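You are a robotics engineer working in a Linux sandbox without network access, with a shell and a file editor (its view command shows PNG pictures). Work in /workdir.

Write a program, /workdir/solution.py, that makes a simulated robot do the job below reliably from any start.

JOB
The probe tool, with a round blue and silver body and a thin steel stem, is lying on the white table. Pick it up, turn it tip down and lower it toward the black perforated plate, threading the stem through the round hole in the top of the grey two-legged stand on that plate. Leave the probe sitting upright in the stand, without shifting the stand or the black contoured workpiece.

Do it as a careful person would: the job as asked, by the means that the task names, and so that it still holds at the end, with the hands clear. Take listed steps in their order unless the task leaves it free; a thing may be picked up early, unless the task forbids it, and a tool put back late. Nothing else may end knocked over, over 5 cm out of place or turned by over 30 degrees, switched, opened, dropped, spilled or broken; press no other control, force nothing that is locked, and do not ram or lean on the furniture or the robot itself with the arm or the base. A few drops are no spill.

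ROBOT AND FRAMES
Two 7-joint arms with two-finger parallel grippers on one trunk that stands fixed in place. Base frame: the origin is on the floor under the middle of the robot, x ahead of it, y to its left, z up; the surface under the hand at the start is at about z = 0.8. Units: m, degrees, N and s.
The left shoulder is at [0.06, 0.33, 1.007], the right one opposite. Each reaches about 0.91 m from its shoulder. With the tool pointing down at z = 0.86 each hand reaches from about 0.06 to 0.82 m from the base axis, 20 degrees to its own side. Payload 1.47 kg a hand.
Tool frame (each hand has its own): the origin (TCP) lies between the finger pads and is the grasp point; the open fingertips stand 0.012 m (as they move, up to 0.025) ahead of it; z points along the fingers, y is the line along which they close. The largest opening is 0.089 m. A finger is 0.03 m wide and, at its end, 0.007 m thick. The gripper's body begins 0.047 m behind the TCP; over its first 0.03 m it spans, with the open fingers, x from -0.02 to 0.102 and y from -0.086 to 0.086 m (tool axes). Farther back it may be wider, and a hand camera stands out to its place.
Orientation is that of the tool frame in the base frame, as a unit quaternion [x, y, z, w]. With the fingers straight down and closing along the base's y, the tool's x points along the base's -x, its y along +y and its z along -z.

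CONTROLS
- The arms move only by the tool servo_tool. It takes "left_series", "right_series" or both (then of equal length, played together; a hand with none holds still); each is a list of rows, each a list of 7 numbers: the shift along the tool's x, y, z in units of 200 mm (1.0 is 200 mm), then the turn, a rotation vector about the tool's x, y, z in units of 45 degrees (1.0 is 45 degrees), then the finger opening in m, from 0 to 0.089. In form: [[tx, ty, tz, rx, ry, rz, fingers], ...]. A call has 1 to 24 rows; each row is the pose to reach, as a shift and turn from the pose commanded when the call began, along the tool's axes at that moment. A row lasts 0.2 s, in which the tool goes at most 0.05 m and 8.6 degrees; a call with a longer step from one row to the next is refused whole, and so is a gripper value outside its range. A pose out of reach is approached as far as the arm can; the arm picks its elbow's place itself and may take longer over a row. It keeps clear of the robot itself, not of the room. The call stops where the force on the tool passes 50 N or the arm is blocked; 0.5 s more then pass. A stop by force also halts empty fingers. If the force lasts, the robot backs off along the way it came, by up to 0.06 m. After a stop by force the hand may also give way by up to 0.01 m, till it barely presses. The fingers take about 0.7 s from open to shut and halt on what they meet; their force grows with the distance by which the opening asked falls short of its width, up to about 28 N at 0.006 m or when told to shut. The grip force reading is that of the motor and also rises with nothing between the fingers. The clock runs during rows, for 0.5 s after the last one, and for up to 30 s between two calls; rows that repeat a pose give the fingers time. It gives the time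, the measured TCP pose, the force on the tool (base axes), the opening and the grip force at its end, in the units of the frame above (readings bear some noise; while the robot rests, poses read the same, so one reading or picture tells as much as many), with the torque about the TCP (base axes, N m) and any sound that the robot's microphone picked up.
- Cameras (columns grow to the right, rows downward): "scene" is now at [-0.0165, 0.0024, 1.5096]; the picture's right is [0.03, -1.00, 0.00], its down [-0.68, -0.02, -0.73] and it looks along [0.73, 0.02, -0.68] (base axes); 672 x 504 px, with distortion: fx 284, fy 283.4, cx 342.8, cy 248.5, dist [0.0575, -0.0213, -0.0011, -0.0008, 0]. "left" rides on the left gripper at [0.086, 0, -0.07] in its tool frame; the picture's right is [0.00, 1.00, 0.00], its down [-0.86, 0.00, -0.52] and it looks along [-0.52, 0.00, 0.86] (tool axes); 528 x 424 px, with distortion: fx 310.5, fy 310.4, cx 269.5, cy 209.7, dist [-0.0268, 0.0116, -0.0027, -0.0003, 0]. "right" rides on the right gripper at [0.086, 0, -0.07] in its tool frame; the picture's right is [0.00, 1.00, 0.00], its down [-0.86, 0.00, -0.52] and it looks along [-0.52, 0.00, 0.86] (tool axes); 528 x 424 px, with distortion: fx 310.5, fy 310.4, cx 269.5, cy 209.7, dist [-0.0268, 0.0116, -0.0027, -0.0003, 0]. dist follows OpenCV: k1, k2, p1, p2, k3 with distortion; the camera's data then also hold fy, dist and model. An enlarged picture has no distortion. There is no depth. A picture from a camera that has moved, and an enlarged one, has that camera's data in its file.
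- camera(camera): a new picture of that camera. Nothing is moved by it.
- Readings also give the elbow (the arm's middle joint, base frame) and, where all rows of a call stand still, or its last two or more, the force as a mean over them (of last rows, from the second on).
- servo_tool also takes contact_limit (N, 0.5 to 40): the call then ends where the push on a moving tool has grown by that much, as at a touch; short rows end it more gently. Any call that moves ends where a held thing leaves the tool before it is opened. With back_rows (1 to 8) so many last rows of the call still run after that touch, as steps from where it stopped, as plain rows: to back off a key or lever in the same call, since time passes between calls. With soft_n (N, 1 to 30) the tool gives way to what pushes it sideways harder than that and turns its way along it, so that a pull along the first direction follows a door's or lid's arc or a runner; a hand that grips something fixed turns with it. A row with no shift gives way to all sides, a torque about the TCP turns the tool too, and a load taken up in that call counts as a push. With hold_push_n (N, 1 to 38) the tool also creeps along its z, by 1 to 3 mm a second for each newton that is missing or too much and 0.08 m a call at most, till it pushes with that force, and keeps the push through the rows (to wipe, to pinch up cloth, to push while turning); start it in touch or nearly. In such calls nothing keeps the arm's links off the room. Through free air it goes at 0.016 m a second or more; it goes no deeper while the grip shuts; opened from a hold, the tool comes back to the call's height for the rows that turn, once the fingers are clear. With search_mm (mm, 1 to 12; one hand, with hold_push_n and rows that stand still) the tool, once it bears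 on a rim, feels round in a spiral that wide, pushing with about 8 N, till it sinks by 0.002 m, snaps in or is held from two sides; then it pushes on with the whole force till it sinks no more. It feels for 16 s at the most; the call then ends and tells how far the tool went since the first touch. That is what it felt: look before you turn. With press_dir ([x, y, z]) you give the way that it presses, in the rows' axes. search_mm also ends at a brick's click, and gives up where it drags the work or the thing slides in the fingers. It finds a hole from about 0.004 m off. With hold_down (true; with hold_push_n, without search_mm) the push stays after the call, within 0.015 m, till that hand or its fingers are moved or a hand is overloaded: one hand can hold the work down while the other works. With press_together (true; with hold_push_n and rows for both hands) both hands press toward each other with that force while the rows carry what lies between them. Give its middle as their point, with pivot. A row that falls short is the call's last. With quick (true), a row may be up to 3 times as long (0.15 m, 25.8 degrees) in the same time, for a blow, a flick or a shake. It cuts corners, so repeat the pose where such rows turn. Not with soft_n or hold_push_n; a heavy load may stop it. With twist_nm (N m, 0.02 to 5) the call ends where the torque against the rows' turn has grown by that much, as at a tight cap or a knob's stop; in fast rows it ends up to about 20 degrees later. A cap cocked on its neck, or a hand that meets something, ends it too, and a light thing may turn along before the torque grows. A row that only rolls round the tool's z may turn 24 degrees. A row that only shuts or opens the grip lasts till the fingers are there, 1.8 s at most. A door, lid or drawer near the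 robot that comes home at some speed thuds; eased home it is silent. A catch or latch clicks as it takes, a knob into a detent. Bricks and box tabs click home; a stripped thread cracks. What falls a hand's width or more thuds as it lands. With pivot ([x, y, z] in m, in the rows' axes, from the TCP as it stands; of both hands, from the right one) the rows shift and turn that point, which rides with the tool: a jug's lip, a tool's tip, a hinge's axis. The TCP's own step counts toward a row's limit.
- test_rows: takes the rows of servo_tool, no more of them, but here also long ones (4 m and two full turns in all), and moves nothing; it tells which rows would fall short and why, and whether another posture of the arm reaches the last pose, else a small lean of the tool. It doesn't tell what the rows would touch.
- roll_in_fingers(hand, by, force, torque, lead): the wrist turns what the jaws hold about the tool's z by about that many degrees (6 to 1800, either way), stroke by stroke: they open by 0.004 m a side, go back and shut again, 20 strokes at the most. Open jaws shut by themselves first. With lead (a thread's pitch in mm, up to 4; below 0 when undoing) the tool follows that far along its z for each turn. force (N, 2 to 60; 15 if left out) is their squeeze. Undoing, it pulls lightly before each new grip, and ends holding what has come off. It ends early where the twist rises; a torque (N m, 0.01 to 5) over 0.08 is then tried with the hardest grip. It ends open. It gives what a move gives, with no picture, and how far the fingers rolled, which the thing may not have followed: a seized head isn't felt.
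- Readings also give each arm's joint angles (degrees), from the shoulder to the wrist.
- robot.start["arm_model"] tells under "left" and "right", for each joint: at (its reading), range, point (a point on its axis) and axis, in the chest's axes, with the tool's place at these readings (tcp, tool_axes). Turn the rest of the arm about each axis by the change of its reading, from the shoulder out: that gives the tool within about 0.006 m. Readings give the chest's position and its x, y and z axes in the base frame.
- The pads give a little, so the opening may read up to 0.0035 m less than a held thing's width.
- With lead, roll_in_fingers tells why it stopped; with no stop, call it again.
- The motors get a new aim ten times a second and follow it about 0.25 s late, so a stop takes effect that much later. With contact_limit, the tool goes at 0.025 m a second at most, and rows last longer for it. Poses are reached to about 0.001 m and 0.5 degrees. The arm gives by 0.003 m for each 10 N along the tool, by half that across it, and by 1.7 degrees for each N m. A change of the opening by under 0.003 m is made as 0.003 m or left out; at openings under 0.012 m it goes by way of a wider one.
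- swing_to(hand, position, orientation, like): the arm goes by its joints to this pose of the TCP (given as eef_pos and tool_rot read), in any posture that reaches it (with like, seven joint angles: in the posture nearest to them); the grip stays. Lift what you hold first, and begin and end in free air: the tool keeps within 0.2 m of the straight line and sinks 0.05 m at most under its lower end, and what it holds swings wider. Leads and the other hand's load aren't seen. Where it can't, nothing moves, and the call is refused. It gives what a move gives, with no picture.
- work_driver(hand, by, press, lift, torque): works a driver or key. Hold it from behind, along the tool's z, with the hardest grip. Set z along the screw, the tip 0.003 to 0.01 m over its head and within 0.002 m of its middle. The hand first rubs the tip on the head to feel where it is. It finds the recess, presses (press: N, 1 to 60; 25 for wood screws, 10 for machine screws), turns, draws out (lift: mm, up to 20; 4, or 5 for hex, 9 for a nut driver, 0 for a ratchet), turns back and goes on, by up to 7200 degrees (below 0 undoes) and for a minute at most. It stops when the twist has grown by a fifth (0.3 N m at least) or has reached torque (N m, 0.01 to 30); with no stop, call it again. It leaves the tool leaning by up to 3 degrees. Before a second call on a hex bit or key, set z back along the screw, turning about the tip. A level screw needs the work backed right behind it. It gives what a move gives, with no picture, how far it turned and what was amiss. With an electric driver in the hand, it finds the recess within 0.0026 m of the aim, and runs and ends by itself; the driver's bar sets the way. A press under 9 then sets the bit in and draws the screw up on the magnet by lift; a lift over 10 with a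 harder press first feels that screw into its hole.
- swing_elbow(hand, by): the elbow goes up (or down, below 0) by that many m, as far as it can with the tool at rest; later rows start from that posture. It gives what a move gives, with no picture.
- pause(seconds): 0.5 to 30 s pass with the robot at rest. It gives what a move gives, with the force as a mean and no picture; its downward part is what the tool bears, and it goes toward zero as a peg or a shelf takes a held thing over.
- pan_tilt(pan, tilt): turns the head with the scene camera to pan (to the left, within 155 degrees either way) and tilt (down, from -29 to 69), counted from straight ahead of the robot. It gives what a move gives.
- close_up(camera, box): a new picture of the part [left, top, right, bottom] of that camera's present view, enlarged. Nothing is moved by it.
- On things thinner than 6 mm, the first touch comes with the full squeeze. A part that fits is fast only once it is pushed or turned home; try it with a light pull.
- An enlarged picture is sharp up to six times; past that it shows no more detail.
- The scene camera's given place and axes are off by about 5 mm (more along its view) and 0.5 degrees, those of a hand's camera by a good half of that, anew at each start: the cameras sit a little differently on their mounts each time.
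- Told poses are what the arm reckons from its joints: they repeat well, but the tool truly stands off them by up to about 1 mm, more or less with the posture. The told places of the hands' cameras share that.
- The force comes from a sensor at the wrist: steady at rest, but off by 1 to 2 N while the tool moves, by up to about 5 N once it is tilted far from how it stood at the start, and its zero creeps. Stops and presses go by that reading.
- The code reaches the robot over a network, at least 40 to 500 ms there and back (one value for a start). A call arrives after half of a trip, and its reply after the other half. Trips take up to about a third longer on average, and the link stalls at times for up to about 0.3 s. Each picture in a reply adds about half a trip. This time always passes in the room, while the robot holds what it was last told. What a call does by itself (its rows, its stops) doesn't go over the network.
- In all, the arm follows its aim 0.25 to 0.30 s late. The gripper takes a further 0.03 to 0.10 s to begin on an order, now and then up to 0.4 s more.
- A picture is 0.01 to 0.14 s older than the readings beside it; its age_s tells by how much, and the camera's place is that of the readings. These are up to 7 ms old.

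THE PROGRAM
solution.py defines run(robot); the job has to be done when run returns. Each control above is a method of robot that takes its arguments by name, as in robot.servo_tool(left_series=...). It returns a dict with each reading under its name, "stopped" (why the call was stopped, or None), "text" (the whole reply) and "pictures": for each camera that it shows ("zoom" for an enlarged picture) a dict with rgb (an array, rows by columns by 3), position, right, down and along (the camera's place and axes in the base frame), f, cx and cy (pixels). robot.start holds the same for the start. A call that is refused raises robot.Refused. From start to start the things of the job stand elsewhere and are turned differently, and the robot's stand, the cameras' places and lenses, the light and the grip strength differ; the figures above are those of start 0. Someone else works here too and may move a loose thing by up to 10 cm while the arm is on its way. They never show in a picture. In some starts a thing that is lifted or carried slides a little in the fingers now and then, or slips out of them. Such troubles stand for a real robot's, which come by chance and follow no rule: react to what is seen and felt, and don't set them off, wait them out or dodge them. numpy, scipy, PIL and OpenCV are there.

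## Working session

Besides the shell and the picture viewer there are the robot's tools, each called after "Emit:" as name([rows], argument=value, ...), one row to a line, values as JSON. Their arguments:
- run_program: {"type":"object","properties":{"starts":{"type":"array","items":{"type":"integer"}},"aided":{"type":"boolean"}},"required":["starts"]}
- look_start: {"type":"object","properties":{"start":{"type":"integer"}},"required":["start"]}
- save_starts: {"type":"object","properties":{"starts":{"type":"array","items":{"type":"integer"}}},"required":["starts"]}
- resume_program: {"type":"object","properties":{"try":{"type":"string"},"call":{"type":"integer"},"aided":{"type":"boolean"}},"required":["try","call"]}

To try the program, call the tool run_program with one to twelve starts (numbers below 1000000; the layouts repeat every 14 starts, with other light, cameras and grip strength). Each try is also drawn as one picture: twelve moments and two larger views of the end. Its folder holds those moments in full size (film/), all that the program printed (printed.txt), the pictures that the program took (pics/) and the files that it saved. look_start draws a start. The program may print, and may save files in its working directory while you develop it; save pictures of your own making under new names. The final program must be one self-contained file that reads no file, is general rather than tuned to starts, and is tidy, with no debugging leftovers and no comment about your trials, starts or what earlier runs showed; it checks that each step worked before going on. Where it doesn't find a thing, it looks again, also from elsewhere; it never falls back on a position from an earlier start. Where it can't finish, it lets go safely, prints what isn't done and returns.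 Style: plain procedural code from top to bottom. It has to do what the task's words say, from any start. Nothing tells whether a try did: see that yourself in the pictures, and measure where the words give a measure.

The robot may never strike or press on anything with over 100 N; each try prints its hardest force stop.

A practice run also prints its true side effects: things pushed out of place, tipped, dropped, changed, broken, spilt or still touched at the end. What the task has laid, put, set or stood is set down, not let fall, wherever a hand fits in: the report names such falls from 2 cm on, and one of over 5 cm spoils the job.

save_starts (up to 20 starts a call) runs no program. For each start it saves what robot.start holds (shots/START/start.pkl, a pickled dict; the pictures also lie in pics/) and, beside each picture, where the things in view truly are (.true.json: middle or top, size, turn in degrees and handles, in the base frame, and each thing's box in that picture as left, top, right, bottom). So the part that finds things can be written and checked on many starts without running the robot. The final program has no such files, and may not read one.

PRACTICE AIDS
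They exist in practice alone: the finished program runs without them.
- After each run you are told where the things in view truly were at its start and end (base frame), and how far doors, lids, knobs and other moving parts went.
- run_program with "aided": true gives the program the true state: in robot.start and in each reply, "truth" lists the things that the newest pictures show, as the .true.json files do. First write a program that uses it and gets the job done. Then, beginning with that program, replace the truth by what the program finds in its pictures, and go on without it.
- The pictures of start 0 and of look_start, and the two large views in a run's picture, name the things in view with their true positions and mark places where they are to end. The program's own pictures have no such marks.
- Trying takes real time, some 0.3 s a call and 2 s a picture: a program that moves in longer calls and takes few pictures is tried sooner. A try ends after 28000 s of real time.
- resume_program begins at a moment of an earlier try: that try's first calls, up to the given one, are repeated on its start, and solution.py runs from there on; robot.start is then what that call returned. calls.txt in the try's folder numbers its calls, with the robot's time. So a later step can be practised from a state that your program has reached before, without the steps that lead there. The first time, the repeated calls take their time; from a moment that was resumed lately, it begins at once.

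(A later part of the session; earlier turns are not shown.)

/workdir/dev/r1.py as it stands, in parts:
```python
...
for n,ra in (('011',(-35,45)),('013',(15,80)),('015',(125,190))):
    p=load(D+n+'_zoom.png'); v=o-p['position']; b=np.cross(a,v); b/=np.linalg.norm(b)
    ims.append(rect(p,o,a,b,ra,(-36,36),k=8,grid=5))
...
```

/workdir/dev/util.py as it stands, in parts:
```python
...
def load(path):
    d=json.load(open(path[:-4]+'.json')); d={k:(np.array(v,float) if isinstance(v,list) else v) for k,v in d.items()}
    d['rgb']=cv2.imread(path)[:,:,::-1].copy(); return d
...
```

View /workdir/pics/a.png

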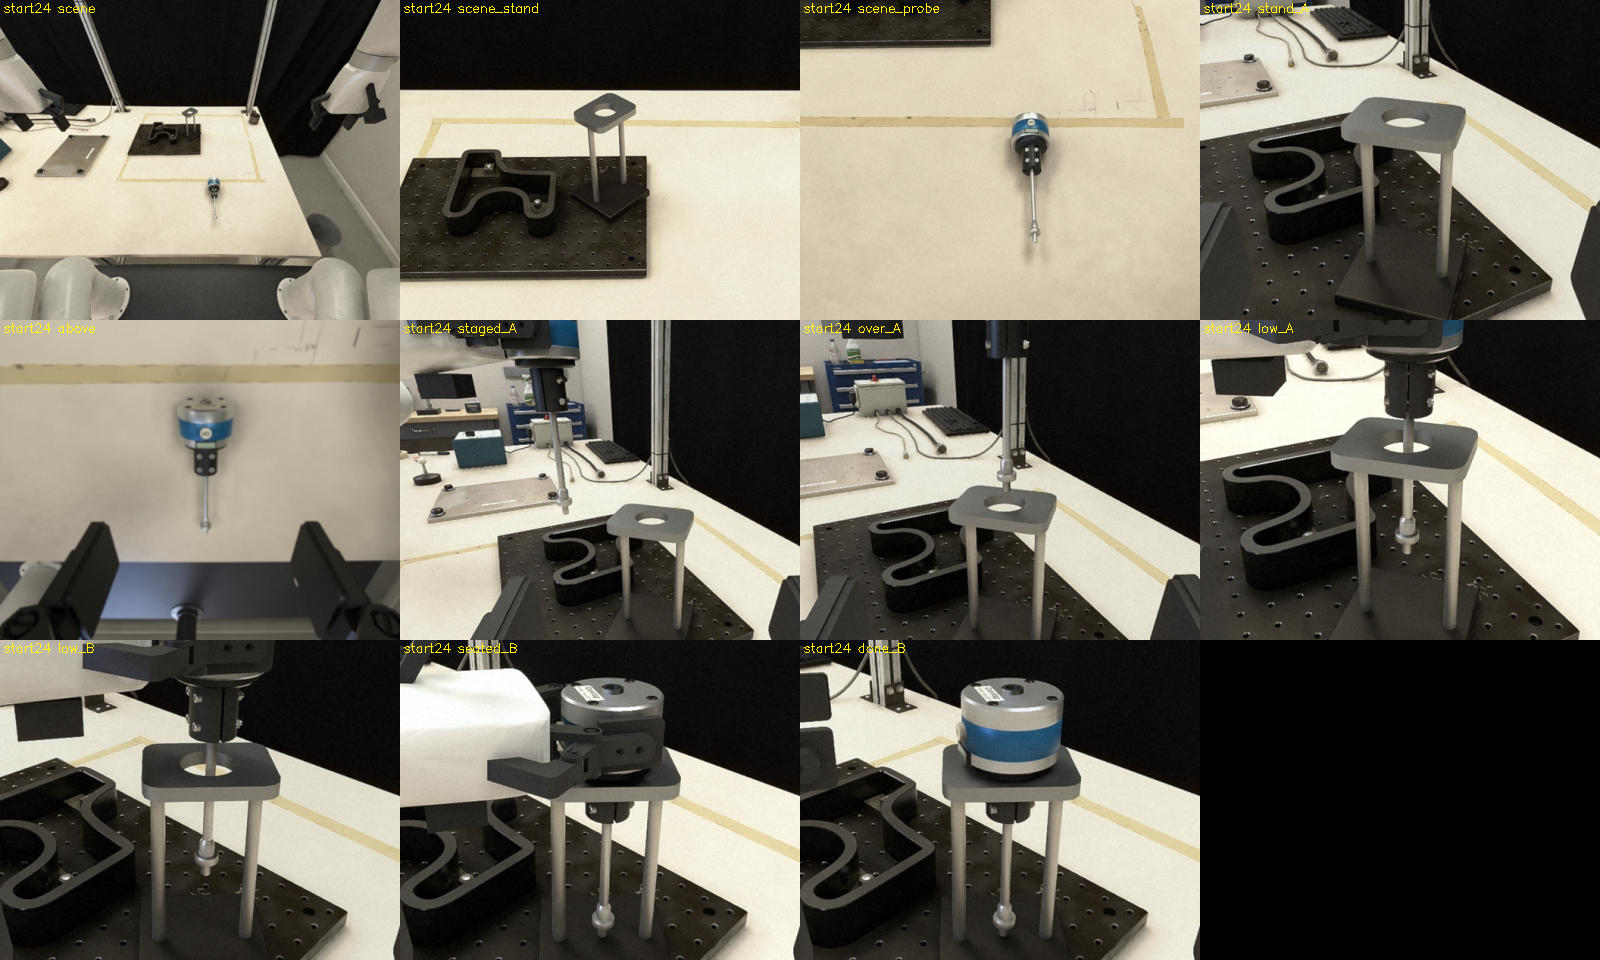

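```bash
cd /workdir && cat > dev/vis.py << 'EOF'
import cv2
import numpy as np
from scipy.ndimage import map_coordinates
from scipy.optimize import least_squares
from scipy.spatial.transform import Rotation as Rot

UP = np.array([0.0, 0.0, 1.0])
TABLE = 0.8
BODY_RADIUS = 0.032
STAND_TOP = TABLE + 0.18
HOLE_RADIUS = 0.0191
TOP_HALF = np.array([0.045, 0.035])
TOP_CORNER = 0.012
TOP_THICK = 0.01
LEG_AT, LEG_RADIUS, LEG_END = 0.033, 0.0045, -0.154
PROBE_DRUMS = [(-0.0185, 0.025, 0.032), (-0.0245, -0.0195, 0.027), (-0.066, -0.026, 0.0155),
               (-0.144, -0.066, 0.0035), (-0.157, -0.147, 0.0055), (-0.164, -0.158, 0.0085),
               (-0.176, -0.1645, 0.0035)]
PROBE_RINGS = [(0.026, 0.0305), (0.0112, 0.032), (-0.0108, 0.032), (-0.0195, 0.027), (-0.066, 0.0155),
               (-0.1643, 0.0082), (-0.176, 0.0033)]
HAND_BOXES = [((-0.017, 0.030, -0.05), (0.017, 0.052, 0.027)), ((-0.019, 0.030, -0.1), (0.019, 0.088, -0.012)),
              ((-0.03, 0.0, -0.25), (0.03, 0.05, -0.04))]


def unit(v):
    return np.asarray(v, float) / np.linalg.norm(v)


def frame(z, x):
    """Axes (as columns) with the given z, and x as near to the given one as it can be."""
    z = unit(z)
    x = unit(x - np.dot(x, z) * z)
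    return np.column_stack([x, np.cross(z, x), z])


def turn(rotvec):
    return Rot.from_rotvec(rotvec).as_matrix()


def heading(angle):
    return np.array([np.cos(angle), np.sin(angle), 0.0])


def camera_axes(pic):
    return np.column_stack([pic["right"], pic["down"], pic["along"]])


def project(pic, points):
    """Pixels of base frame points; lens distortion is left out, as in an enlarged picture."""
    c = (points - pic["position"]) @ camera_axes(pic)
    return pic["f"] * c[..., :2] / np.maximum(c[..., 2:], 0.01) + [pic["cx"], pic["cy"]]


def onto_plane(pic, pixel, point, normal):
    ray = camera_axes(pic) @ [(pixel[0] - pic["cx"]) / pic["f"], (pixel[1] - pic["cy"]) / pic["f"], 1.0]
    return pic["position"] + ray * np.dot(point - pic["position"], normal) / np.dot(ray, normal)


def segment(a, b, spacing):
    """Rows of point and tangent along a straight edge."""
    a, b = np.asarray(a, float), np.asarray(b, float)
    count = max(1, round(np.linalg.norm(b - a) / spacing))
    share = (np.arange(count)[:, None] + 0.5) / count
    return np.hstack([a + share * (b - a), np.tile(unit(b - a), (count, 1))])


def ring(height, radius, spacing):
    angle = np.linspace(0, 2 * np.pi, max(10, round(2 * np.pi * radius / spacing)), endpoint=False)
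    c, s, zero = np.cos(angle), np.sin(angle), 0 * angle
    return np.column_stack([radius * c, radius * s, zero + height, -s, c, zero])


def flanks(x, low, high, radius, eye, spacing):
    """The two outline edges of an upright cylinder at (x, 0), as seen from eye."""
    facing = np.arctan2(eye[1], eye[0] - x)
    spread = np.arccos(min(1.0, radius / max(np.hypot(eye[0] - x, eye[1]), 1e-6)))
    feet = [[x, 0, 0] + radius * heading(facing + side * spread) for side in (-1, 1)]
    return np.vstack([segment(foot + low * UP, foot + high * UP, spacing) for foot in feet])


def probe_edges(eye, spacing):
    return np.vstack([flanks(0.0, low, high, radius, eye, spacing) for low, high, radius in PROBE_DRUMS]
                     + [ring(height, radius, 1.5 * spacing) for height, radius in PROBE_RINGS])


def probe_solid(p):
    out = np.hypot(p[..., 0], p[..., 1]) + 0.0004
    return np.any([(p[..., 2] > low + 0.0002) & (p[..., 2] < high - 0.0002) & (out < radius)
                   for low, high, radius in PROBE_DRUMS], axis=0)


def stand_edges(eye, spacing):
    corners = [np.append((TOP_HALF - TOP_CORNER) * signs, 0) + TOP_CORNER * heading(np.radians(90 * k + angle))
               for k, signs in enumerate([(1, 1), (-1, 1), (-1, -1), (1, -1)]) for angle in (0, 30, 60, 90)]
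    top = np.vstack([segment(corners[k - 1], corners[k], spacing) for k in range(len(corners))]
                    + [ring(0.0, HOLE_RADIUS, 0.6 * spacing)])
    legs = [flanks(x, LEG_END, -TOP_THICK, LEG_RADIUS, eye, 2 * spacing) for x in (-LEG_AT, LEG_AT)]
    return np.vstack([top, top - [0, 0, TOP_THICK, 0, 0, 0]] + legs)


def stand_solid(p):
    x, y, z = np.abs(p[..., 0]), np.abs(p[..., 1]), p[..., 2]
    beyond = np.hypot(np.maximum(x - TOP_HALF[0] + TOP_CORNER, 0), np.maximum(y - TOP_HALF[1] + TOP_CORNER, 0))
    top = (np.abs(z + TOP_THICK / 2) < TOP_THICK / 2 - 0.0001) & (beyond < TOP_CORNER - 0.0005)
    legs = (z < -TOP_THICK) & (np.hypot(x - LEG_AT, y) < LEG_RADIUS - 0.0004)
    return top & (np.hypot(x, y) > HOLE_RADIUS + 0.0003) | legs


def hand_solid(p):
    p = np.stack([p[..., 0], np.abs(p[..., 1]), p[..., 2]], axis=-1)
    return np.any([np.all((p >= low) & (p <= high), axis=-1) for low, high in HAND_BOXES], axis=0)


def probe_at(p, R, leeway):
    """A probe; leeway is how far a fit may shift (m) and turn (rad) it along and about its own axes."""
    return {"edges": probe_edges, "solid": probe_solid, "p": p, "R": R, "leeway": np.array(leeway)}


def stand_at(p, R):
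    return {"edges": stand_edges, "solid": stand_solid, "p": p, "R": R,
            "leeway": np.array([0.03, 0.03, 0.002, 1e-4, 1e-4, 0.5])}


def visible_edges(pic, thing, others, spacing):
    """Edge points and tangents (base frame) of a thing that neither it nor the others hide."""
    edges = thing["edges"]((pic["position"] - thing["p"]) @ thing["R"], spacing)
    points, tangents = edges[:, :3] @ thing["R"].T + thing["p"], edges[:, 3:] @ thing["R"].T
    rays = pic["position"] - points
    rays /= np.linalg.norm(rays, axis=1, keepdims=True)
    path = points[:, None] + rays[:, None] * (np.linspace(0.04, 0.4, 44) ** 2)[:, None]
    hidden = np.any([body["solid"]((path - body["p"]) @ body["R"]) for body in [thing] + others], axis=(0, 2))
    return points[~hidden], tangents[~hidden]


def edge_pixels(pic, points, tangents):
    pixels = project(pic, points)
    along = project(pic, points + 1e-4 * tangents) - pixels
    along /= np.linalg.norm(along, axis=1, keepdims=True) + 1e-12
    return pixels, np.column_stack([-along[:, 1], along[:, 0]])


def slopes(pic, shrink):
    """Gradients to the right and downward in each colour, in a tone scale that evens out the light."""
    rgb = pic["rgb"].astype(np.float32)
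    tone = np.sqrt((rgb + 8) / np.percentile(rgb, 90).clip(60))
    tone = cv2.resize(tone, None, fx=1 / shrink, fy=1 / shrink, interpolation=cv2.INTER_AREA)
    tone = cv2.GaussianBlur(tone, (0, 0), 0.6)
    return cv2.Sobel(tone, -1, 1, 0, scale=1 / 8), cv2.Sobel(tone, -1, 0, 1, scale=1 / 8)


def search(pic, guesses, others, normal, reach, keep):
    """Slides each guess by up to reach across the normal; gives those whose edges then agree best."""
    depth = np.median([np.dot(guess["p"] - pic["position"], pic["along"]) for guess in guesses])
    shrink = max(1.0, 0.0014 * pic["f"] / depth)
    half = int(np.ceil(reach * pic["f"] / depth / shrink))
    gx, gy = slopes(pic, shrink)
    maps = []
    for angle in np.arange(12) * np.pi / 12:
        across = np.linalg.norm(gx * np.cos(angle) + gy * np.sin(angle), axis=2)
        along = np.linalg.norm(gy * np.cos(angle) - gx * np.sin(angle), axis=2)
        clear = np.maximum(across - 1.5 * along, 0)
        clear = cv2.GaussianBlur(clear / (clear + 0.04), (0, 0), 0.9).astype(np.float32)
        maps.append(np.pad(clear - 0.6 * cv2.blur(clear, (15, 15)), 2 * half))
    windows = np.lib.stride_tricks.sliding_window_view(np.array(maps), (2 * half + 1, 2 * half + 1), axis=(1, 2))
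    found = []
    for guess in guesses:
        pixels, normals = edge_pixels(pic, *visible_edges(pic, guess, others, 0.005))
        cells = np.round((pixels + 0.5) / shrink - 0.5).astype(int) + half
        inside = np.all((cells >= 0) & (cells < windows.shape[2:0:-1]), axis=1)
        bins = np.round(np.arctan2(normals[:, 1], normals[:, 0]) * 12 / np.pi).astype(int) % 12
        votes = windows[bins[inside], cells[inside, 1], cells[inside, 0]].sum(axis=0) / (len(pixels) + 20)
        row, column = np.unravel_index(np.argmax(votes), votes.shape)
        pixel = project(pic, guess["p"]) + shrink * (np.array([column, row]) - half)
        found.append((votes[row, column], dict(guess, p=onto_plane(pic, pixel, guess["p"], normal))))
    found.sort(key=lambda item: -item[0])
    return [guess for _, guess in found[:keep]]


def match(pic, gradient, points, tangents, window):
    """For each edge point: its pixel, its normal, the way to the picture's edge, and that edge's clearness."""
    pixels, normals = edge_pixels(pic, points, tangents)
    steps = np.arange(-np.ceil(2 * window) - 1, np.ceil(2 * window) + 2) / 2
    spots = (pixels[:, None] + steps[:, None] * normals[:, None]).astype(np.float32)
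    gx, gy = (cv2.remap(g, spots[..., 0], spots[..., 1], cv2.INTER_CUBIC) for g in gradient)
    nx, ny = normals[:, 0, None, None], normals[:, 1, None, None]
    across, along = np.linalg.norm(gx * nx + gy * ny, axis=2), np.linalg.norm(gy * nx - gx * ny, axis=2)
    before, here, after = across[:, :-2], across[:, 1:-1], across[:, 2:]
    clear = np.maximum(here - 1.5 * along[:, 1:-1] - 0.004, 0) * ((here > before) & (here >= after))
    clear = clear / (clear + 0.025)
    best = np.arange(len(pixels)), np.argmax(clear * np.exp(-(steps[1:-1] / window) ** 2), axis=1)
    bend = np.minimum(before[best] - 2 * here[best] + after[best], -1e-9)
    way = steps[1:-1][best[1]] + 0.25 * np.clip((before[best] - after[best]) / bend, -1, 1)
    inside = np.all((pixels > 2) & (pixels < np.array(pic["rgb"].shape[1::-1]) - 3), axis=1)
    return pixels, normals, way, clear[best] * inside, inside


def nudged(thing, change):
    return dict(thing, p=thing["p"] + thing["R"] @ change[:3], R=thing["R"] @ turn(change[3:]))


def remounted(pic, change):
    right, down, along = (turn(change[3:]) @ camera_axes(pic)).T
    return dict(pic, position=pic["position"] + change[:3], right=right, down=down, along=along)


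def fit(pics, things, screens=()):
    """Fits the things' edges to all pictures at once, and lets each camera sit a little off its told place.

    Gives the things anew, each with "seen": for each picture, the share of its edges that were found.
    """
    gradients = [slopes(pic, 1.0) for pic in pics]
    scales = np.array([thing["leeway"] for thing in things] + [[0.002] * 3 + [0.004] * 3] * len(pics))

    def placed(x):
        changes = x.reshape(-1, 6) * scales
        return ([nudged(thing, change) for thing, change in zip(things, changes)],
                [remounted(pic, change) for pic, change in zip(pics, changes[len(things):])])

    def misfit(x):
        bodies, views = placed(x)
        return np.concatenate([x] + [
            weights * np.sum((project(views[j], own @ bodies[i]["R"].T + bodies[i]["p"]) - goals) * normals, axis=1)
            for i, j, own, goals, normals, weights in pairs])

    x = np.zeros(scales.size)
    for width in (0.003, 0.002, 0.0015, 0.001, 0.0007, 0.0007):
        bodies, views = placed(x)
        pairs, seen = [], np.zeros((len(things), len(pics)))
        for i, body in enumerate(bodies):
            for j, view in enumerate(views):
                points, tangents = visible_edges(view, body, bodies[:i] + bodies[i + 1:] + list(screens), 0.002)
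                window = max(1.5, width * view["f"] / np.linalg.norm(body["p"] - view["position"]))
                pixels, normals, way, clear, inside = match(view, gradients[j], points, tangents, window)
                weights = 2 * clear / window / np.sqrt(1 + (2.5 * way / window) ** 2)
                pairs.append((i, j, (points - body["p"]) @ body["R"], pixels + way[:, None] * normals, normals, weights))
                seen[i, j] = np.sum((clear > 0.25) & (np.abs(way) < 1.0)) / max(np.sum(inside), 0.6 * len(points), 1)
        x = least_squares(misfit, x, method="lm", max_nfev=4 * (len(x) + 1)).x
    fit.views = placed(x)[1]
    return [dict(body, seen=shares) for body, shares in zip(placed(x)[0], seen)]
EOF
cat > dev/draw.py << 'EOF'
import sys; sys.path.insert(0,'dev')
import cv2,numpy as np
def draw(V,pic,things,screens=(),k=2):
    im=cv2.resize((255*(pic['rgb'][:,:,::-1]/255.)**0.75).astype(np.uint8),None,fx=k,fy=k,interpolation=cv2.INTER_CUBIC)
    g=V.slopes(pic,1.0)
    for i,t in enumerate(things):
        P,T=V.visible_edges(pic,t,things[:i]+things[i+1:]+list(screens),0.002)
        px,n,way,clear,ins=V.match(pic,g,P,T,2.0)
        for q,w,c in zip(px,way,clear):
            col=(0,255,0) if c>0.25 and abs(w)<1 else (0,0,255)
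            cv2.circle(im,(int(((q[0]+.5)*k-.5)*16),int(((q[1]+.5)*k-.5)*16)),14,col,-1,cv2.LINE_AA,4)
    return im
def grid(ims,cols):
    H=max(i.shape[0] for i in ims);W=max(i.shape[1] for i in ims)
    M=np.zeros(((len(ims)+cols-1)//cols*H,cols*W,3),np.uint8)
    for k,i in enumerate(ims): M[k//cols*H:k//cols*H+i.shape[0],k%cols*W:k%cols*W+i.shape[1]]=i
    return M
EOF
cat > dev/t1.py << 'EOF'
import sys,pickle,time; sys.path.insert(0,'dev')
import vis as V, numpy as np, cv2
from draw import *
np.set_printoptions(precision=2,suppress=True,linewidth=170)
D={t:(p,S) for t,p,S in pickle.load(open('runs/007_start24/data.pkl','rb'))}
def truth(S):
    T={t['name']:t for t in S['truth']}
    s=np.array(T['probe stand']['centre']); s[2]=0.98
    st=V.stand_at(s,V.turn(V.UP*np.radians(T['probe stand']['yaw'])))
    c=np.array(T['probe tool']['centre']); a=V.unit(c-np.array(T['probe roller']['centre']))
    return st,V.probe_at(c+0.0745*a,V.frame(a,np.array([0.3,0.1,1]) if abs(a[2])<.5 else np.array([1.,0,0])),[.03,.03,.03,.2,.2,1e-4])
def hand(S): return {'solid':V.hand_solid,'p':np.array(S['left_eef_pos']),'R':V.Rot.from_quat(S['left_tool_rot']).as_matrix()}
if __name__=='__main__':
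    ims=[]
    for tag in ('low_A','done_B'):
        p,S=D[tag]; st,pr=truth(S)
        t=time.time()
        st=V.search(p,[st],[],V.UP,0.01,1)[0]; pr=V.search(p,[pr],[st,hand(S)],p['along']*[1,1,0],0.01,1)[0]
        r=V.fit([p],[st,pr],[hand(S)]); print(time.time()-t,[(b['p']*1000,b['seen']) for b in r])
        ims.append(draw(V,V.fit.views[0],r,[hand(S)],3)[0:1275,400:1200])
    cv2.imwrite('pics/a.png',grid(ims,2))
EOF
python3 dev/t1.py
```

```text
0.18078970909118652 [(array([888.41,  95.32, 978.43]), array([0.63])), (array([ 887.75,   89.04, 1069.01]), array([0.78]))]
0.17826247215270996 [(array([891.56,  93.16, 978.69]), array([0.67])), (array([ 889.33,   90.2 , 1005.49]), array([0.64]))]
```

View /workdir/pics/a.png

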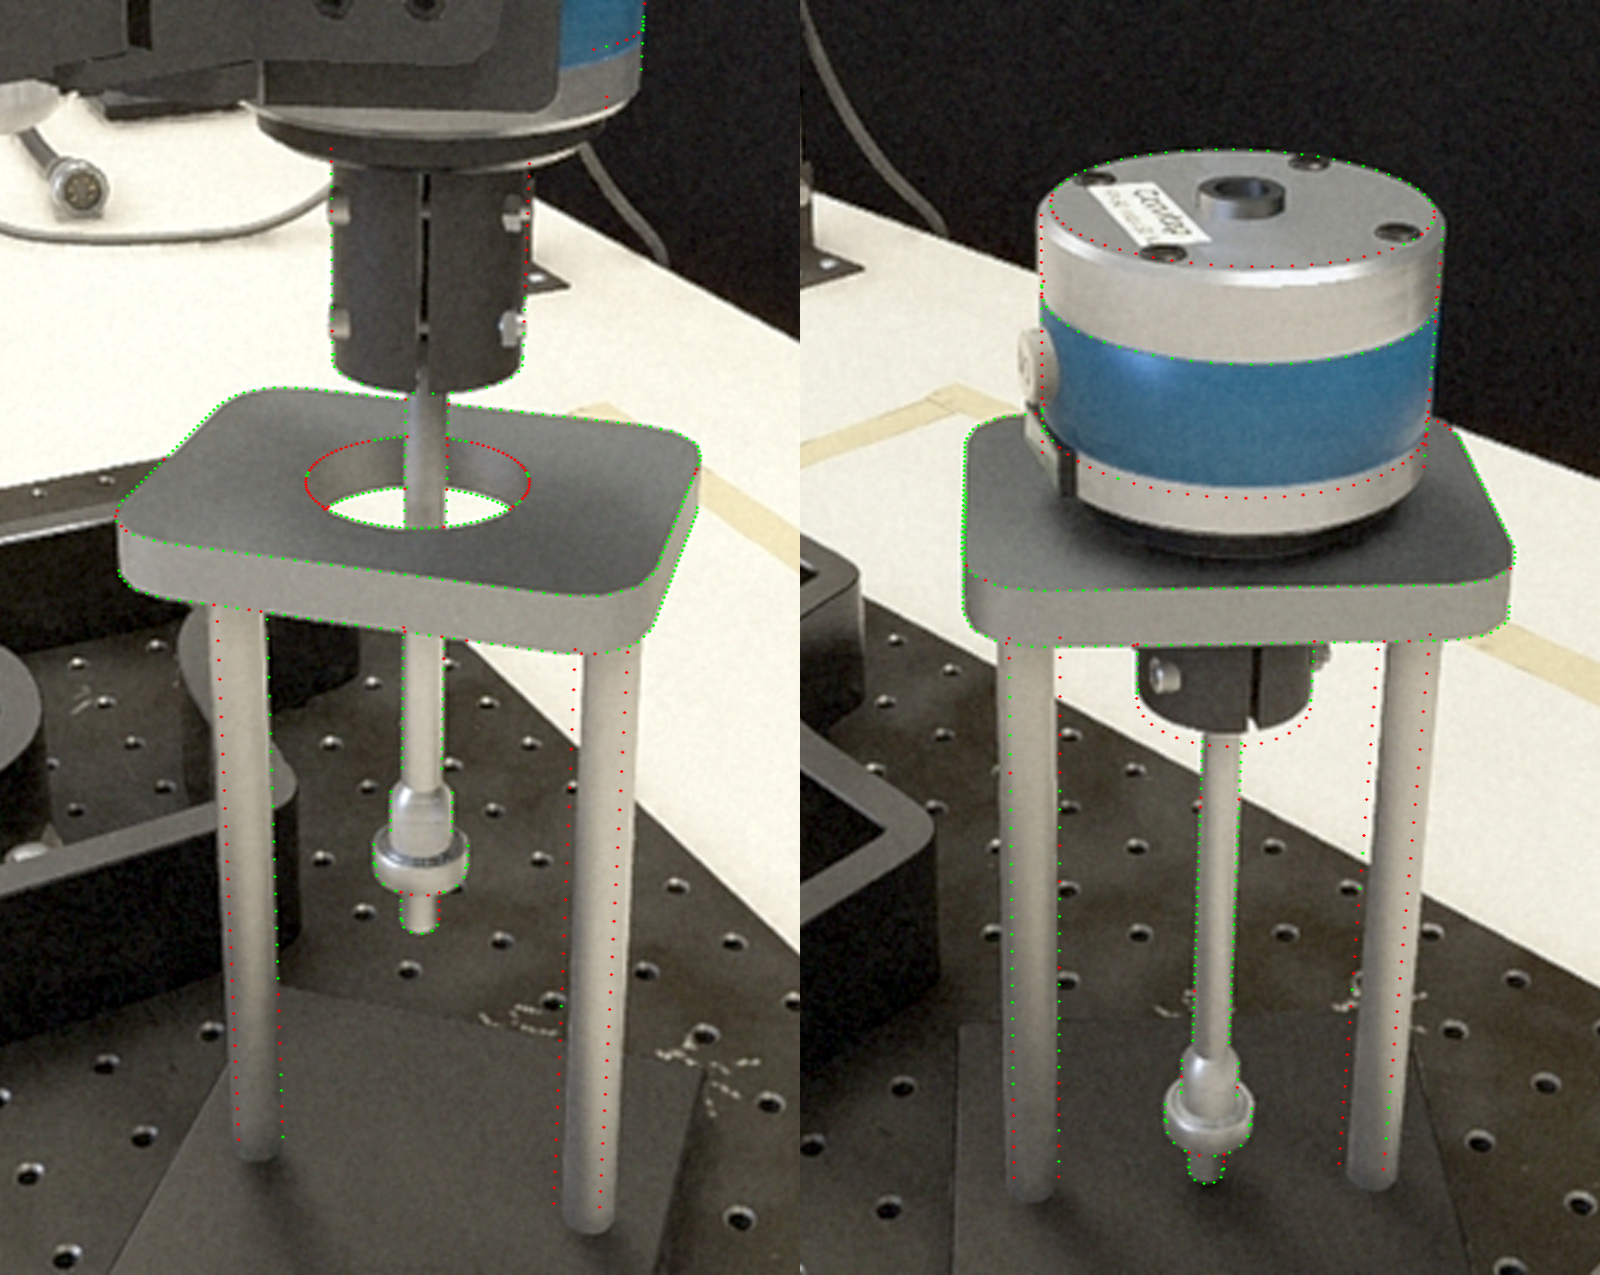

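```bash
cd /workdir && cat > dev/calib.py << 'EOF'
import sys,pickle,time,glob; sys.path.insert(0,'dev')
import vis as V, numpy as np, cv2, util
from draw import *
from t1 import truth,hand
np.set_printoptions(precision=2,suppress=True,linewidth=170)
d=dict(hole=19.1,thick=10,leg=35,legr=5,hy=35,corner=12,bodyr=32,flr=27,clr=15.5,stemr=3.5,holdr=5.5,rollr=8.5,top=26,topr=30,b1=11.2,b0=-9,fl=-19.5,clend=-65,rollend=-164,rollr2=8,tipr=3.2)
def setd(d):
    m={k:v/1000 for k,v in d.items()}
    V.HOLE_RADIUS=m['hole'];V.TOP_THICK=m['thick'];V.LEG_AT=m['leg'];V.LEG_RADIUS=m['legr'];V.TOP_HALF=np.array([0.045,m['hy']]);V.TOP_CORNER=m['corner']
    V.PROBE_DRUMS=[(-0.0171,0.0241,m['bodyr']),(-0.0235,-0.0187,m['flr']),(m['clend'],-0.0245,m['clr']),(-0.1441,-0.0655,m['stemr']),(-0.1571,-0.147,m['holdr']),(-0.1635,-0.158,m['rollr']),(-0.1755,-0.1642,m['stemr'])]
    V.PROBE_RINGS=[(m['top'],m['topr']),(m['b1'],m['bodyr']),(m['b0'],m['bodyr']),(m['clend'],m['clr']),(m['rollend'],m['rollr2']),(-0.176,m['tipr'])]
setd(d)
probs=[]
for r in sorted(glob.glob('runs/007_*')):
    D={t:(p,S) for t,p,S in pickle.load(open(r+'/data.pkl','rb'))}
    for tags in (['low_A','low_B'],['done_B']):
        if tags[0] not in D: continue
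        S=D[tags[0]][1]; st,pr=truth(S); p=D[tags[0]][0]
        s2=V.search(p,[st],[],V.UP,0.01,1)[0]; pr['p']=pr['p']+s2['p']-st['p']
        if tags[0]=='done_B': pr['p']=s2['p']+[0,0,0.0255]; pr['R']=np.eye(3); pr['leeway']=np.array([.0003,.0003,.01,.002,.002,1e-4])
        pics=[D[t][0] for t in tags]
        for i,q in enumerate(pics):
            s3=V.search(q,[st],[],V.UP,0.01,1)[0]; pics[i]=dict(q,position=q['position']+s2['p']-s3['p'])
        probs.append([pics,[s2,pr],[hand(S)]])
S={'truth':[dict(name='probe stand',centre=[.813,.042,.898],yaw=-148.),dict(name='probe tool',centre=[.3915,-.1,.832]),dict(name='probe roller',centre=[.305,-.1,.832])]}
for n in ('029','032','036','030','033','037'):
    p=util.load(f'runs/006_start0/pics/{n}_zoom.png'); probs.append([[p],[V.search(p,[truth(S)[0]],[],V.UP,0.01,1)[0]],[]])
for n in ('006_start0/pics/018','004_start0/pics/012','004_start0/pics/005','004_start0/pics/013'):
    p=util.load(f'runs/{n}_zoom.png'); t=truth(S)[1]; t['leeway']=np.array([.001,.03,.03,.1,.005,1e-4]); probs.append([[p],[V.search(p,[t],[],V.UP,0.01,1)[0]],[]])
keys=list(d)
for it in range(5):
    H=np.eye(len(keys))*1.0; g=np.zeros(len(keys)); seen=[]
    for pics,things,scr in probs:
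        setd(d); B=V.fit(pics,things,scr); views=V.fit.views; seen.append(np.mean([b['seen'] for b in B]))
        n=6*(len(B)+len(pics)); scales=np.array([t['leeway'] for t in things]+[[.002]*3+[.004]*3]*len(pics))
        sets=[]
        for i,b in enumerate(B):
            for j,v in enumerate(views):
                eye=(v['position']-b['p'])@b['R']; E=b['edges'](eye,0.002); P=E[:,:3]@b['R'].T+b['p']
                Pv,Tv=V.visible_edges(v,b,B[:i]+B[i+1:]+scr,0.002)
                idx=np.argmin(np.linalg.norm(Pv[:,None]-P[None],axis=2),1)
                win=(3.5 if it<2 else 1.5)*max(1,v['f']/1000)
                px,nr,way,cl,ins=V.match(v,V.slopes(pics[j],1.),Pv,Tv,win)
                sets.append((i,j,eye,idx,px+way[:,None]*nr,nr,3*cl/np.sqrt(1+(2*way/win)**2),len(E)))
        def res(x,dd):
            setd(dd); c=x.reshape(-1,6)*scales; out=[x]
            for i,j,eye,idx,goal,nr,w,N in sets:
                b=V.nudged(B[i],c[i]); v=V.remounted(views[j],c[len(B)+j]); E=b['edges'](eye,0.002); assert len(E)==N
                out.append(w*np.sum((V.project(v,E[idx,:3]@b['R'].T+b['p'])-goal)*nr,1))
            return np.concatenate(out)
        x=np.zeros(n); r0=res(x,d)
        Jx=np.array([(res(x+1e-5*e,d)-r0)/1e-5 for e in np.eye(n)]).T
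        Jd=np.array([(res(x,dict(d,**{k:d[k]+1e-6}))-r0)/1e-6 for k in keys]).T
        Q=Jd-Jx@np.linalg.lstsq(Jx,Jd,rcond=None)[0]; H+=Q.T@Q; g+=Q.T@r0
    st=-np.linalg.solve(H,g)
    d={k:d[k]+s for k,s in zip(keys,st)}; print({k:round(float(v),2) for k,v in d.items()},np.mean(seen))
print(np.sqrt(np.diag(np.linalg.inv(H)))); print(np.array(seen))
setd(d)
for pics,things,scr in probs:
    if len(things)==2 and len(pics)==1:
        B=V.fit(pics,things,scr); print((B[1]['p']-B[0]['p'])*1000,end='')
EOF
time python3 dev/calib.py
```

```text
{'hole': 19.25, 'thick': 10.21, 'leg': 34.82, 'legr': 5.13, 'hy': 34.79, 'corner': 12.27, 'bodyr': 32.61, 'flr': 27.31, 'clr': 15.6, 'stemr': 3.56, 'holdr': 5.66, 'rollr': 8.79, 'top': 26.69, 'topr': 30.94, 'b1': 12.52, 'b0': -7.97, 'fl': -19.5, 'clend': -63.62, 'rollend': -163.49, 'rollr2': 8.85, 'tipr': 3.49} 0.7701931012404671
{'hole': 19.25, 'thick': 10.23, 'leg': 34.81, 'legr': 5.15, 'hy': 34.75, 'corner': 12.28, 'bodyr': 32.78, 'flr': 27.47, 'clr': 15.64, 'stemr': 3.58, 'holdr': 5.71, 'rollr': 8.9, 'top': 27.35, 'topr': 31.26, 'b1': 13.36, 'b0': -7.22, 'fl': -19.5, 'clend': -62.65, 'rollend': -163.56, 'rollr2': 8.95, 'tipr': 3.56} 0.8311270775361291
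{'hole': 19.26, 'thick': 10.24, 'leg': 34.82, 'legr': 5.16, 'hy': 34.73, 'corner': 12.26, 'bodyr': 32.77, 'flr': 27.44, 'clr': 15.62, 'stemr': 3.6, 'holdr': 5.74, 'rollr': 8.9, 'top': 27.54, 'topr': 31.26, 'b1': 13.56, 'b0': -7.0, 'fl': -19.5, 'clend': -62.37, 'rollend': -163.69, 'rollr2': 8.91, 'tipr': 3.57} 0.81884369138731
{'hole': 19.26, 'thick': 10.24, 'leg': 34.83, 'legr': 5.16, 'hy': 34.72, 'corner': 12.25, 'bodyr': 32.76, 'flr': 27.42, 'clr': 15.62, 'stemr': 3.61, 'holdr': 5.74, 'rollr': 8.89, 'top': 27.64, 'topr': 31.2, 'b1': 13.68, 'b0': -6.85, 'fl': -19.5, 'clend': -62.25, 'rollend': -163.74, 'rollr2': 8.89, 'tipr': 3.58} 0.8138779550799119
{'hole': 19.26, 'thick': 10.24, 'leg': 34.83, 'legr': 5.16, 'hy': 34.72, 'corner': 12.25, 'bodyr': 32.73, 'flr': 27.42, 'clr': 15.62, 'stemr': 3.61, 'holdr': 5.75, 'rollr': 8.89, 'top': 27.69, 'topr': 31.14, 'b1': 13.78, 'b0': -6.77, 'fl': -19.5, 'clend': -62.17, 'rollend': -163.76, 'rollr2': 8.88, 'tipr': 3.59} 0.7908349563508003
[0.01 0.01 0.01 0.   0.01 0.02 0.02 0.06 0.01 0.01 0.02 0.02 0.11 0.03 0.1  0.09 1.   0.08 0.07 0.03 0.04]
[0.76 0.67 0.78 0.82 0.84 0.76 0.86 0.91 0.83 0.9  0.72 0.82 0.84 0.92 0.81 0.56 0.83 0.69 0.88 0.87 0.86 0.92 0.85 0.85 0.68 0.75 0.74 0.43]
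[-1.13 -1.05 27.22][-1.95 -1.99 25.14][-2.73 -1.37 26.25][-0.56 -1.05 23.7 ][-0.68 -1.66 24.21][-1.66 -0.7  24.23][-4.14 -1.64 29.3 ][-1.71 -2.03 27.84]
real	0m34.464s
user	0m42.871s
sys	0m0.757s
```

```bash
cd /workdir && python3 - << 'EOF'
import re
s=open('dev/vis.py').read()
old=s[s.index('def slopes('):s.index('def search(')]
new='''def slopes(pic, shrink):
    """Gradients to the right and downward in each colour, and the contrast that counts as full at each pixel."""
    rgb = cv2.resize(pic["rgb"].astype(np.float32), None, fx=1 / shrink, fy=1 / shrink, interpolation=cv2.INTER_AREA)
    rgb = 255*(rgb/255)**GAMMA
    rgb = cv2.GaussianBlur(rgb, (0, 0), 0.6)
    level = 2 * np.sqrt((cv2.GaussianBlur(rgb.mean(axis=2), (0, 0), 2) + 8) * np.percentile(rgb, 90).clip(60))
    return cv2.Sobel(rgb, -1, 1, 0, scale=1 / 8), cv2.Sobel(rgb, -1, 0, 1, scale=1 / 8), level.astype(np.float32)


GAMMA=1.0
'''
s=s.replace(old,new)
s=s.replace("gx, gy = slopes(pic, shrink)","gx, gy, level = slopes(pic, shrink)").replace("clear = np.maximum(across - 1.5 * along, 0)\n","clear = np.maximum(across - 1.5 * along, 0) / level\n")
s=s.replace("gx, gy = (cv2.remap(g, spots[..., 0], spots[..., 1], cv2.INTER_CUBIC) for g in gradient)","gx, gy, level = (cv2.remap(g, spots[..., 0], spots[..., 1], cv2.INTER_CUBIC) for g in gradient)")
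s=s.replace("clear = np.maximum(here - 1.5 * along[:, 1:-1] - 0.004, 0) * ((here > before) & (here >= after))","clear = (here - 1.5 * along[:, 1:-1]) / np.maximum(level[:, 1:-1], 1) - 0.004\n    clear = np.maximum(clear, 0) * ((here > before) & (here >= after))")
open('dev/vis.py','w').write(s)
c=open('dev/calib.py').read()
c=c.replace("setd(d)\nprobs","setd(d); V.GAMMA=float(sys.argv[1])\nprobs",1)
c=c.replace("        if tags[0]=='done_B': pr['p']=s2['p']+[0,0,0.0255]; pr['R']=np.eye(3); pr['leeway']=np.array([.0003,.0003,.01,.002,.002,1e-4])\n",
"        if tags[0]=='done_B': pr['p']=s2['p']+[0,0,0.0255]; pr['R']=np.eye(3); pr['leeway']=np.array([.03,.03,.01,.004,.004,1e-4])\n")
c=c.replace("            return np.concatenate(out)","            if len(B)==2 and len(pics)==1: out.append((V.nudged(B[1],c[1])['p']-V.nudged(B[0],c[0])['p'])[:2]/0.0002)\n            return np.concatenate(out)")
c=c.replace("out=[x]","out=[x*0.3]")
c=c.replace("; print({k:round(float(v),2) for k,v in d.items()},np.mean(seen))","\nprint({k:round(float(v),2) for k,v in d.items()},np.mean(seen))").replace("print(np.sqrt(np.diag(np.linalg.inv(H)))); ","")
open('dev/calib.py','w').write(c)
EOF
export OMP_NUM_THREADS=1 OPENBLAS_NUM_THREADS=1; (python3 dev/calib.py 1.0 > /tmp/c1 & python3 dev/calib.py 1.6 > /tmp/c2; wait); cat /tmp/c1; echo; cat /tmp/c2
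```

```text
{'hole': 19.27, 'thick': 10.24, 'leg': 34.81, 'legr': 5.12, 'hy': 34.74, 'corner': 12.27, 'bodyr': 32.82, 'flr': 27.48, 'clr': 15.69, 'stemr': 3.59, 'holdr': 5.71, 'rollr': 8.85, 'top': 28.21, 'topr': 31.31, 'b1': 14.24, 'b0': -6.47, 'fl': -19.5, 'clend': -61.98, 'rollend': -163.71, 'rollr2': 8.85, 'tipr': 3.53} 0.7982039170797149
[0.76 0.65 0.81 0.85 0.84 0.66 0.86 0.89 0.84 0.89 0.73 0.81 0.84 0.92 0.8  0.82 0.83 0.71 0.88 0.87 0.85 0.93 0.86 0.86 0.69 0.78 0.73 0.39]
[-0.01 -0.09 27.02][-0.35 -0.56 23.81][-0.28 -0.13 25.85][ 2.48  1.74 23.28][ 0.47 -0.63 23.13][-0.12 -0.07 23.18][-0.13  0.03 23.21][-0.03 -0.5  26.75]
{'hole': 19.27, 'thick': 10.22, 'leg': 34.79, 'legr': 5.07, 'hy': 34.75, 'corner': 12.28, 'bodyr': 32.74, 'flr': 27.46, 'clr': 15.75, 'stemr': 3.55, 'holdr': 5.65, 'rollr': 8.79, 'top': 28.03, 'topr': 31.24, 'b1': 14.12, 'b0': -6.67, 'fl': -19.5, 'clend': -62.03, 'rollend': -163.68, 'rollr2': 8.76, 'tipr': 3.43} 0.8042992298911866
[0.76 0.64 0.82 0.84 0.84 0.69 0.86 0.88 0.84 0.89 0.73 0.81 0.84 0.91 0.8  0.79 0.83 0.69 0.88 0.88 0.91 0.93 0.87 0.89 0.72 0.8  0.79 0.39]
[ 0.   -0.1  27.37][ 0.11 -0.09 23.58][-0.08 -0.05 25.18][ 0.57  0.07 22.85][ 0.46 -0.63 23.22][-0.05 -0.1  23.27][-0.06  0.03 23.27][ 0.53  0.04 27.05]
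```

```bash
cd /workdir && python3 - << 'EOF'
c=open('dev/calib.py').read()
import re
c=re.sub(r"d=dict\(hole.*\n","d=dict(hole=18.9,thick=10,leg=34,legr=5,hy=34,corner=12,bodyr=32,flr=27,clr=15.4,stemr=3.5,holdr=5.5,rollr=8.6,top=25,topr=30.5,b1=11.,b0=-9.3,fl=-19.5,clend=-64.,rollend=-163.7,rollr2=8.5,tipr=3.4)\n",c,1)
c=c.replace("np.array([0.045,m['hy']])","np.array([0.044,m['hy']])")
c+='''
ims=[]
for k in (1,3,-4,-3):
    pics,things,scr=probs[k]; B=V.fit(pics,things,scr); im=draw(V,V.fit.views[0],B,scr,3 if k>0 else 2.5); ims.append(im[100:1275,550:1050] if k>0 else (np.rot90(im[330:730,100:1270]).copy()))
cv2.imwrite('pics/cal%s.png'%sys.argv[1],np.hstack([np.pad(i,((0,1175-i.shape[0]),(0,0),(0,0))) for i in ims]))
'''
open('dev/calib.py','w').write(c)
EOF
export OMP_NUM_THREADS=1 OPENBLAS_NUM_THREADS=1; (python3 dev/calib.py 1.0 > /tmp/c1 & python3 dev/calib.py 1.6 > /tmp/c2; wait); cat /tmp/c1; echo; cat /tmp/c2
```

```text
{'hole': 18.84, 'thick': 10.01, 'leg': 34.04, 'legr': 5.01, 'hy': 33.98, 'corner': 11.99, 'bodyr': 32.09, 'flr': 26.9, 'clr': 15.36, 'stemr': 3.51, 'holdr': 5.57, 'rollr': 8.66, 'top': 23.6, 'topr': 30.62, 'b1': 9.94, 'b0': -10.29, 'fl': -19.5, 'clend': -64.46, 'rollend': -163.97, 'rollr2': 8.65, 'tipr': 3.43} 0.8430805251723739
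[0.77 0.89 0.81 0.85 0.83 0.87 0.87 0.9  0.83 0.89 0.73 0.82 0.85 0.92 0.84 0.82 0.81 0.88 0.88 0.88 0.87 0.93 0.85 0.86 0.72 0.81 0.79 0.83]
[ 0.34  0.17 26.77][-0.49 -0.67 27.31][ 0.98  0.46 26.6 ][-0.09 -0.55 26.44][ 0.34 -0.71 26.64][-0.39 -0.19 26.76][-0.42 -0.09 26.79][ 0.65  0.15 26.77]
{'hole': 18.85, 'thick': 10.0, 'leg': 34.01, 'legr': 4.96, 'hy': 33.98, 'corner': 12.01, 'bodyr': 32.01, 'flr': 26.89, 'clr': 15.42, 'stemr': 3.47, 'holdr': 5.51, 'rollr': 8.6, 'top': 23.43, 'topr': 30.56, 'b1': 9.83, 'b0': -10.48, 'fl': -19.5, 'clend': -64.52, 'rollend': -163.95, 'rollr2': 8.56, 'tipr': 3.33} 0.8487556602677918
[0.77 0.87 0.82 0.84 0.83 0.87 0.86 0.91 0.82 0.89 0.74 0.8  0.84 0.89 0.83 0.8  0.81 0.87 0.88 0.89 0.92 0.93 0.87 0.88 0.76 0.84 0.89 0.85]
[ 0.18  0.02 26.98][-0.09 -0.26 27.13][ 0.64  0.27 26.88][-0.4  -0.87 26.77][ 0.28 -0.76 26.77][-0.61 -0.34 26.99][-0.54 -0.17 26.96][ 0.65  0.15 26.85]<stdin>:3: DeprecationWarning: 'count' is passed as positional argument
```

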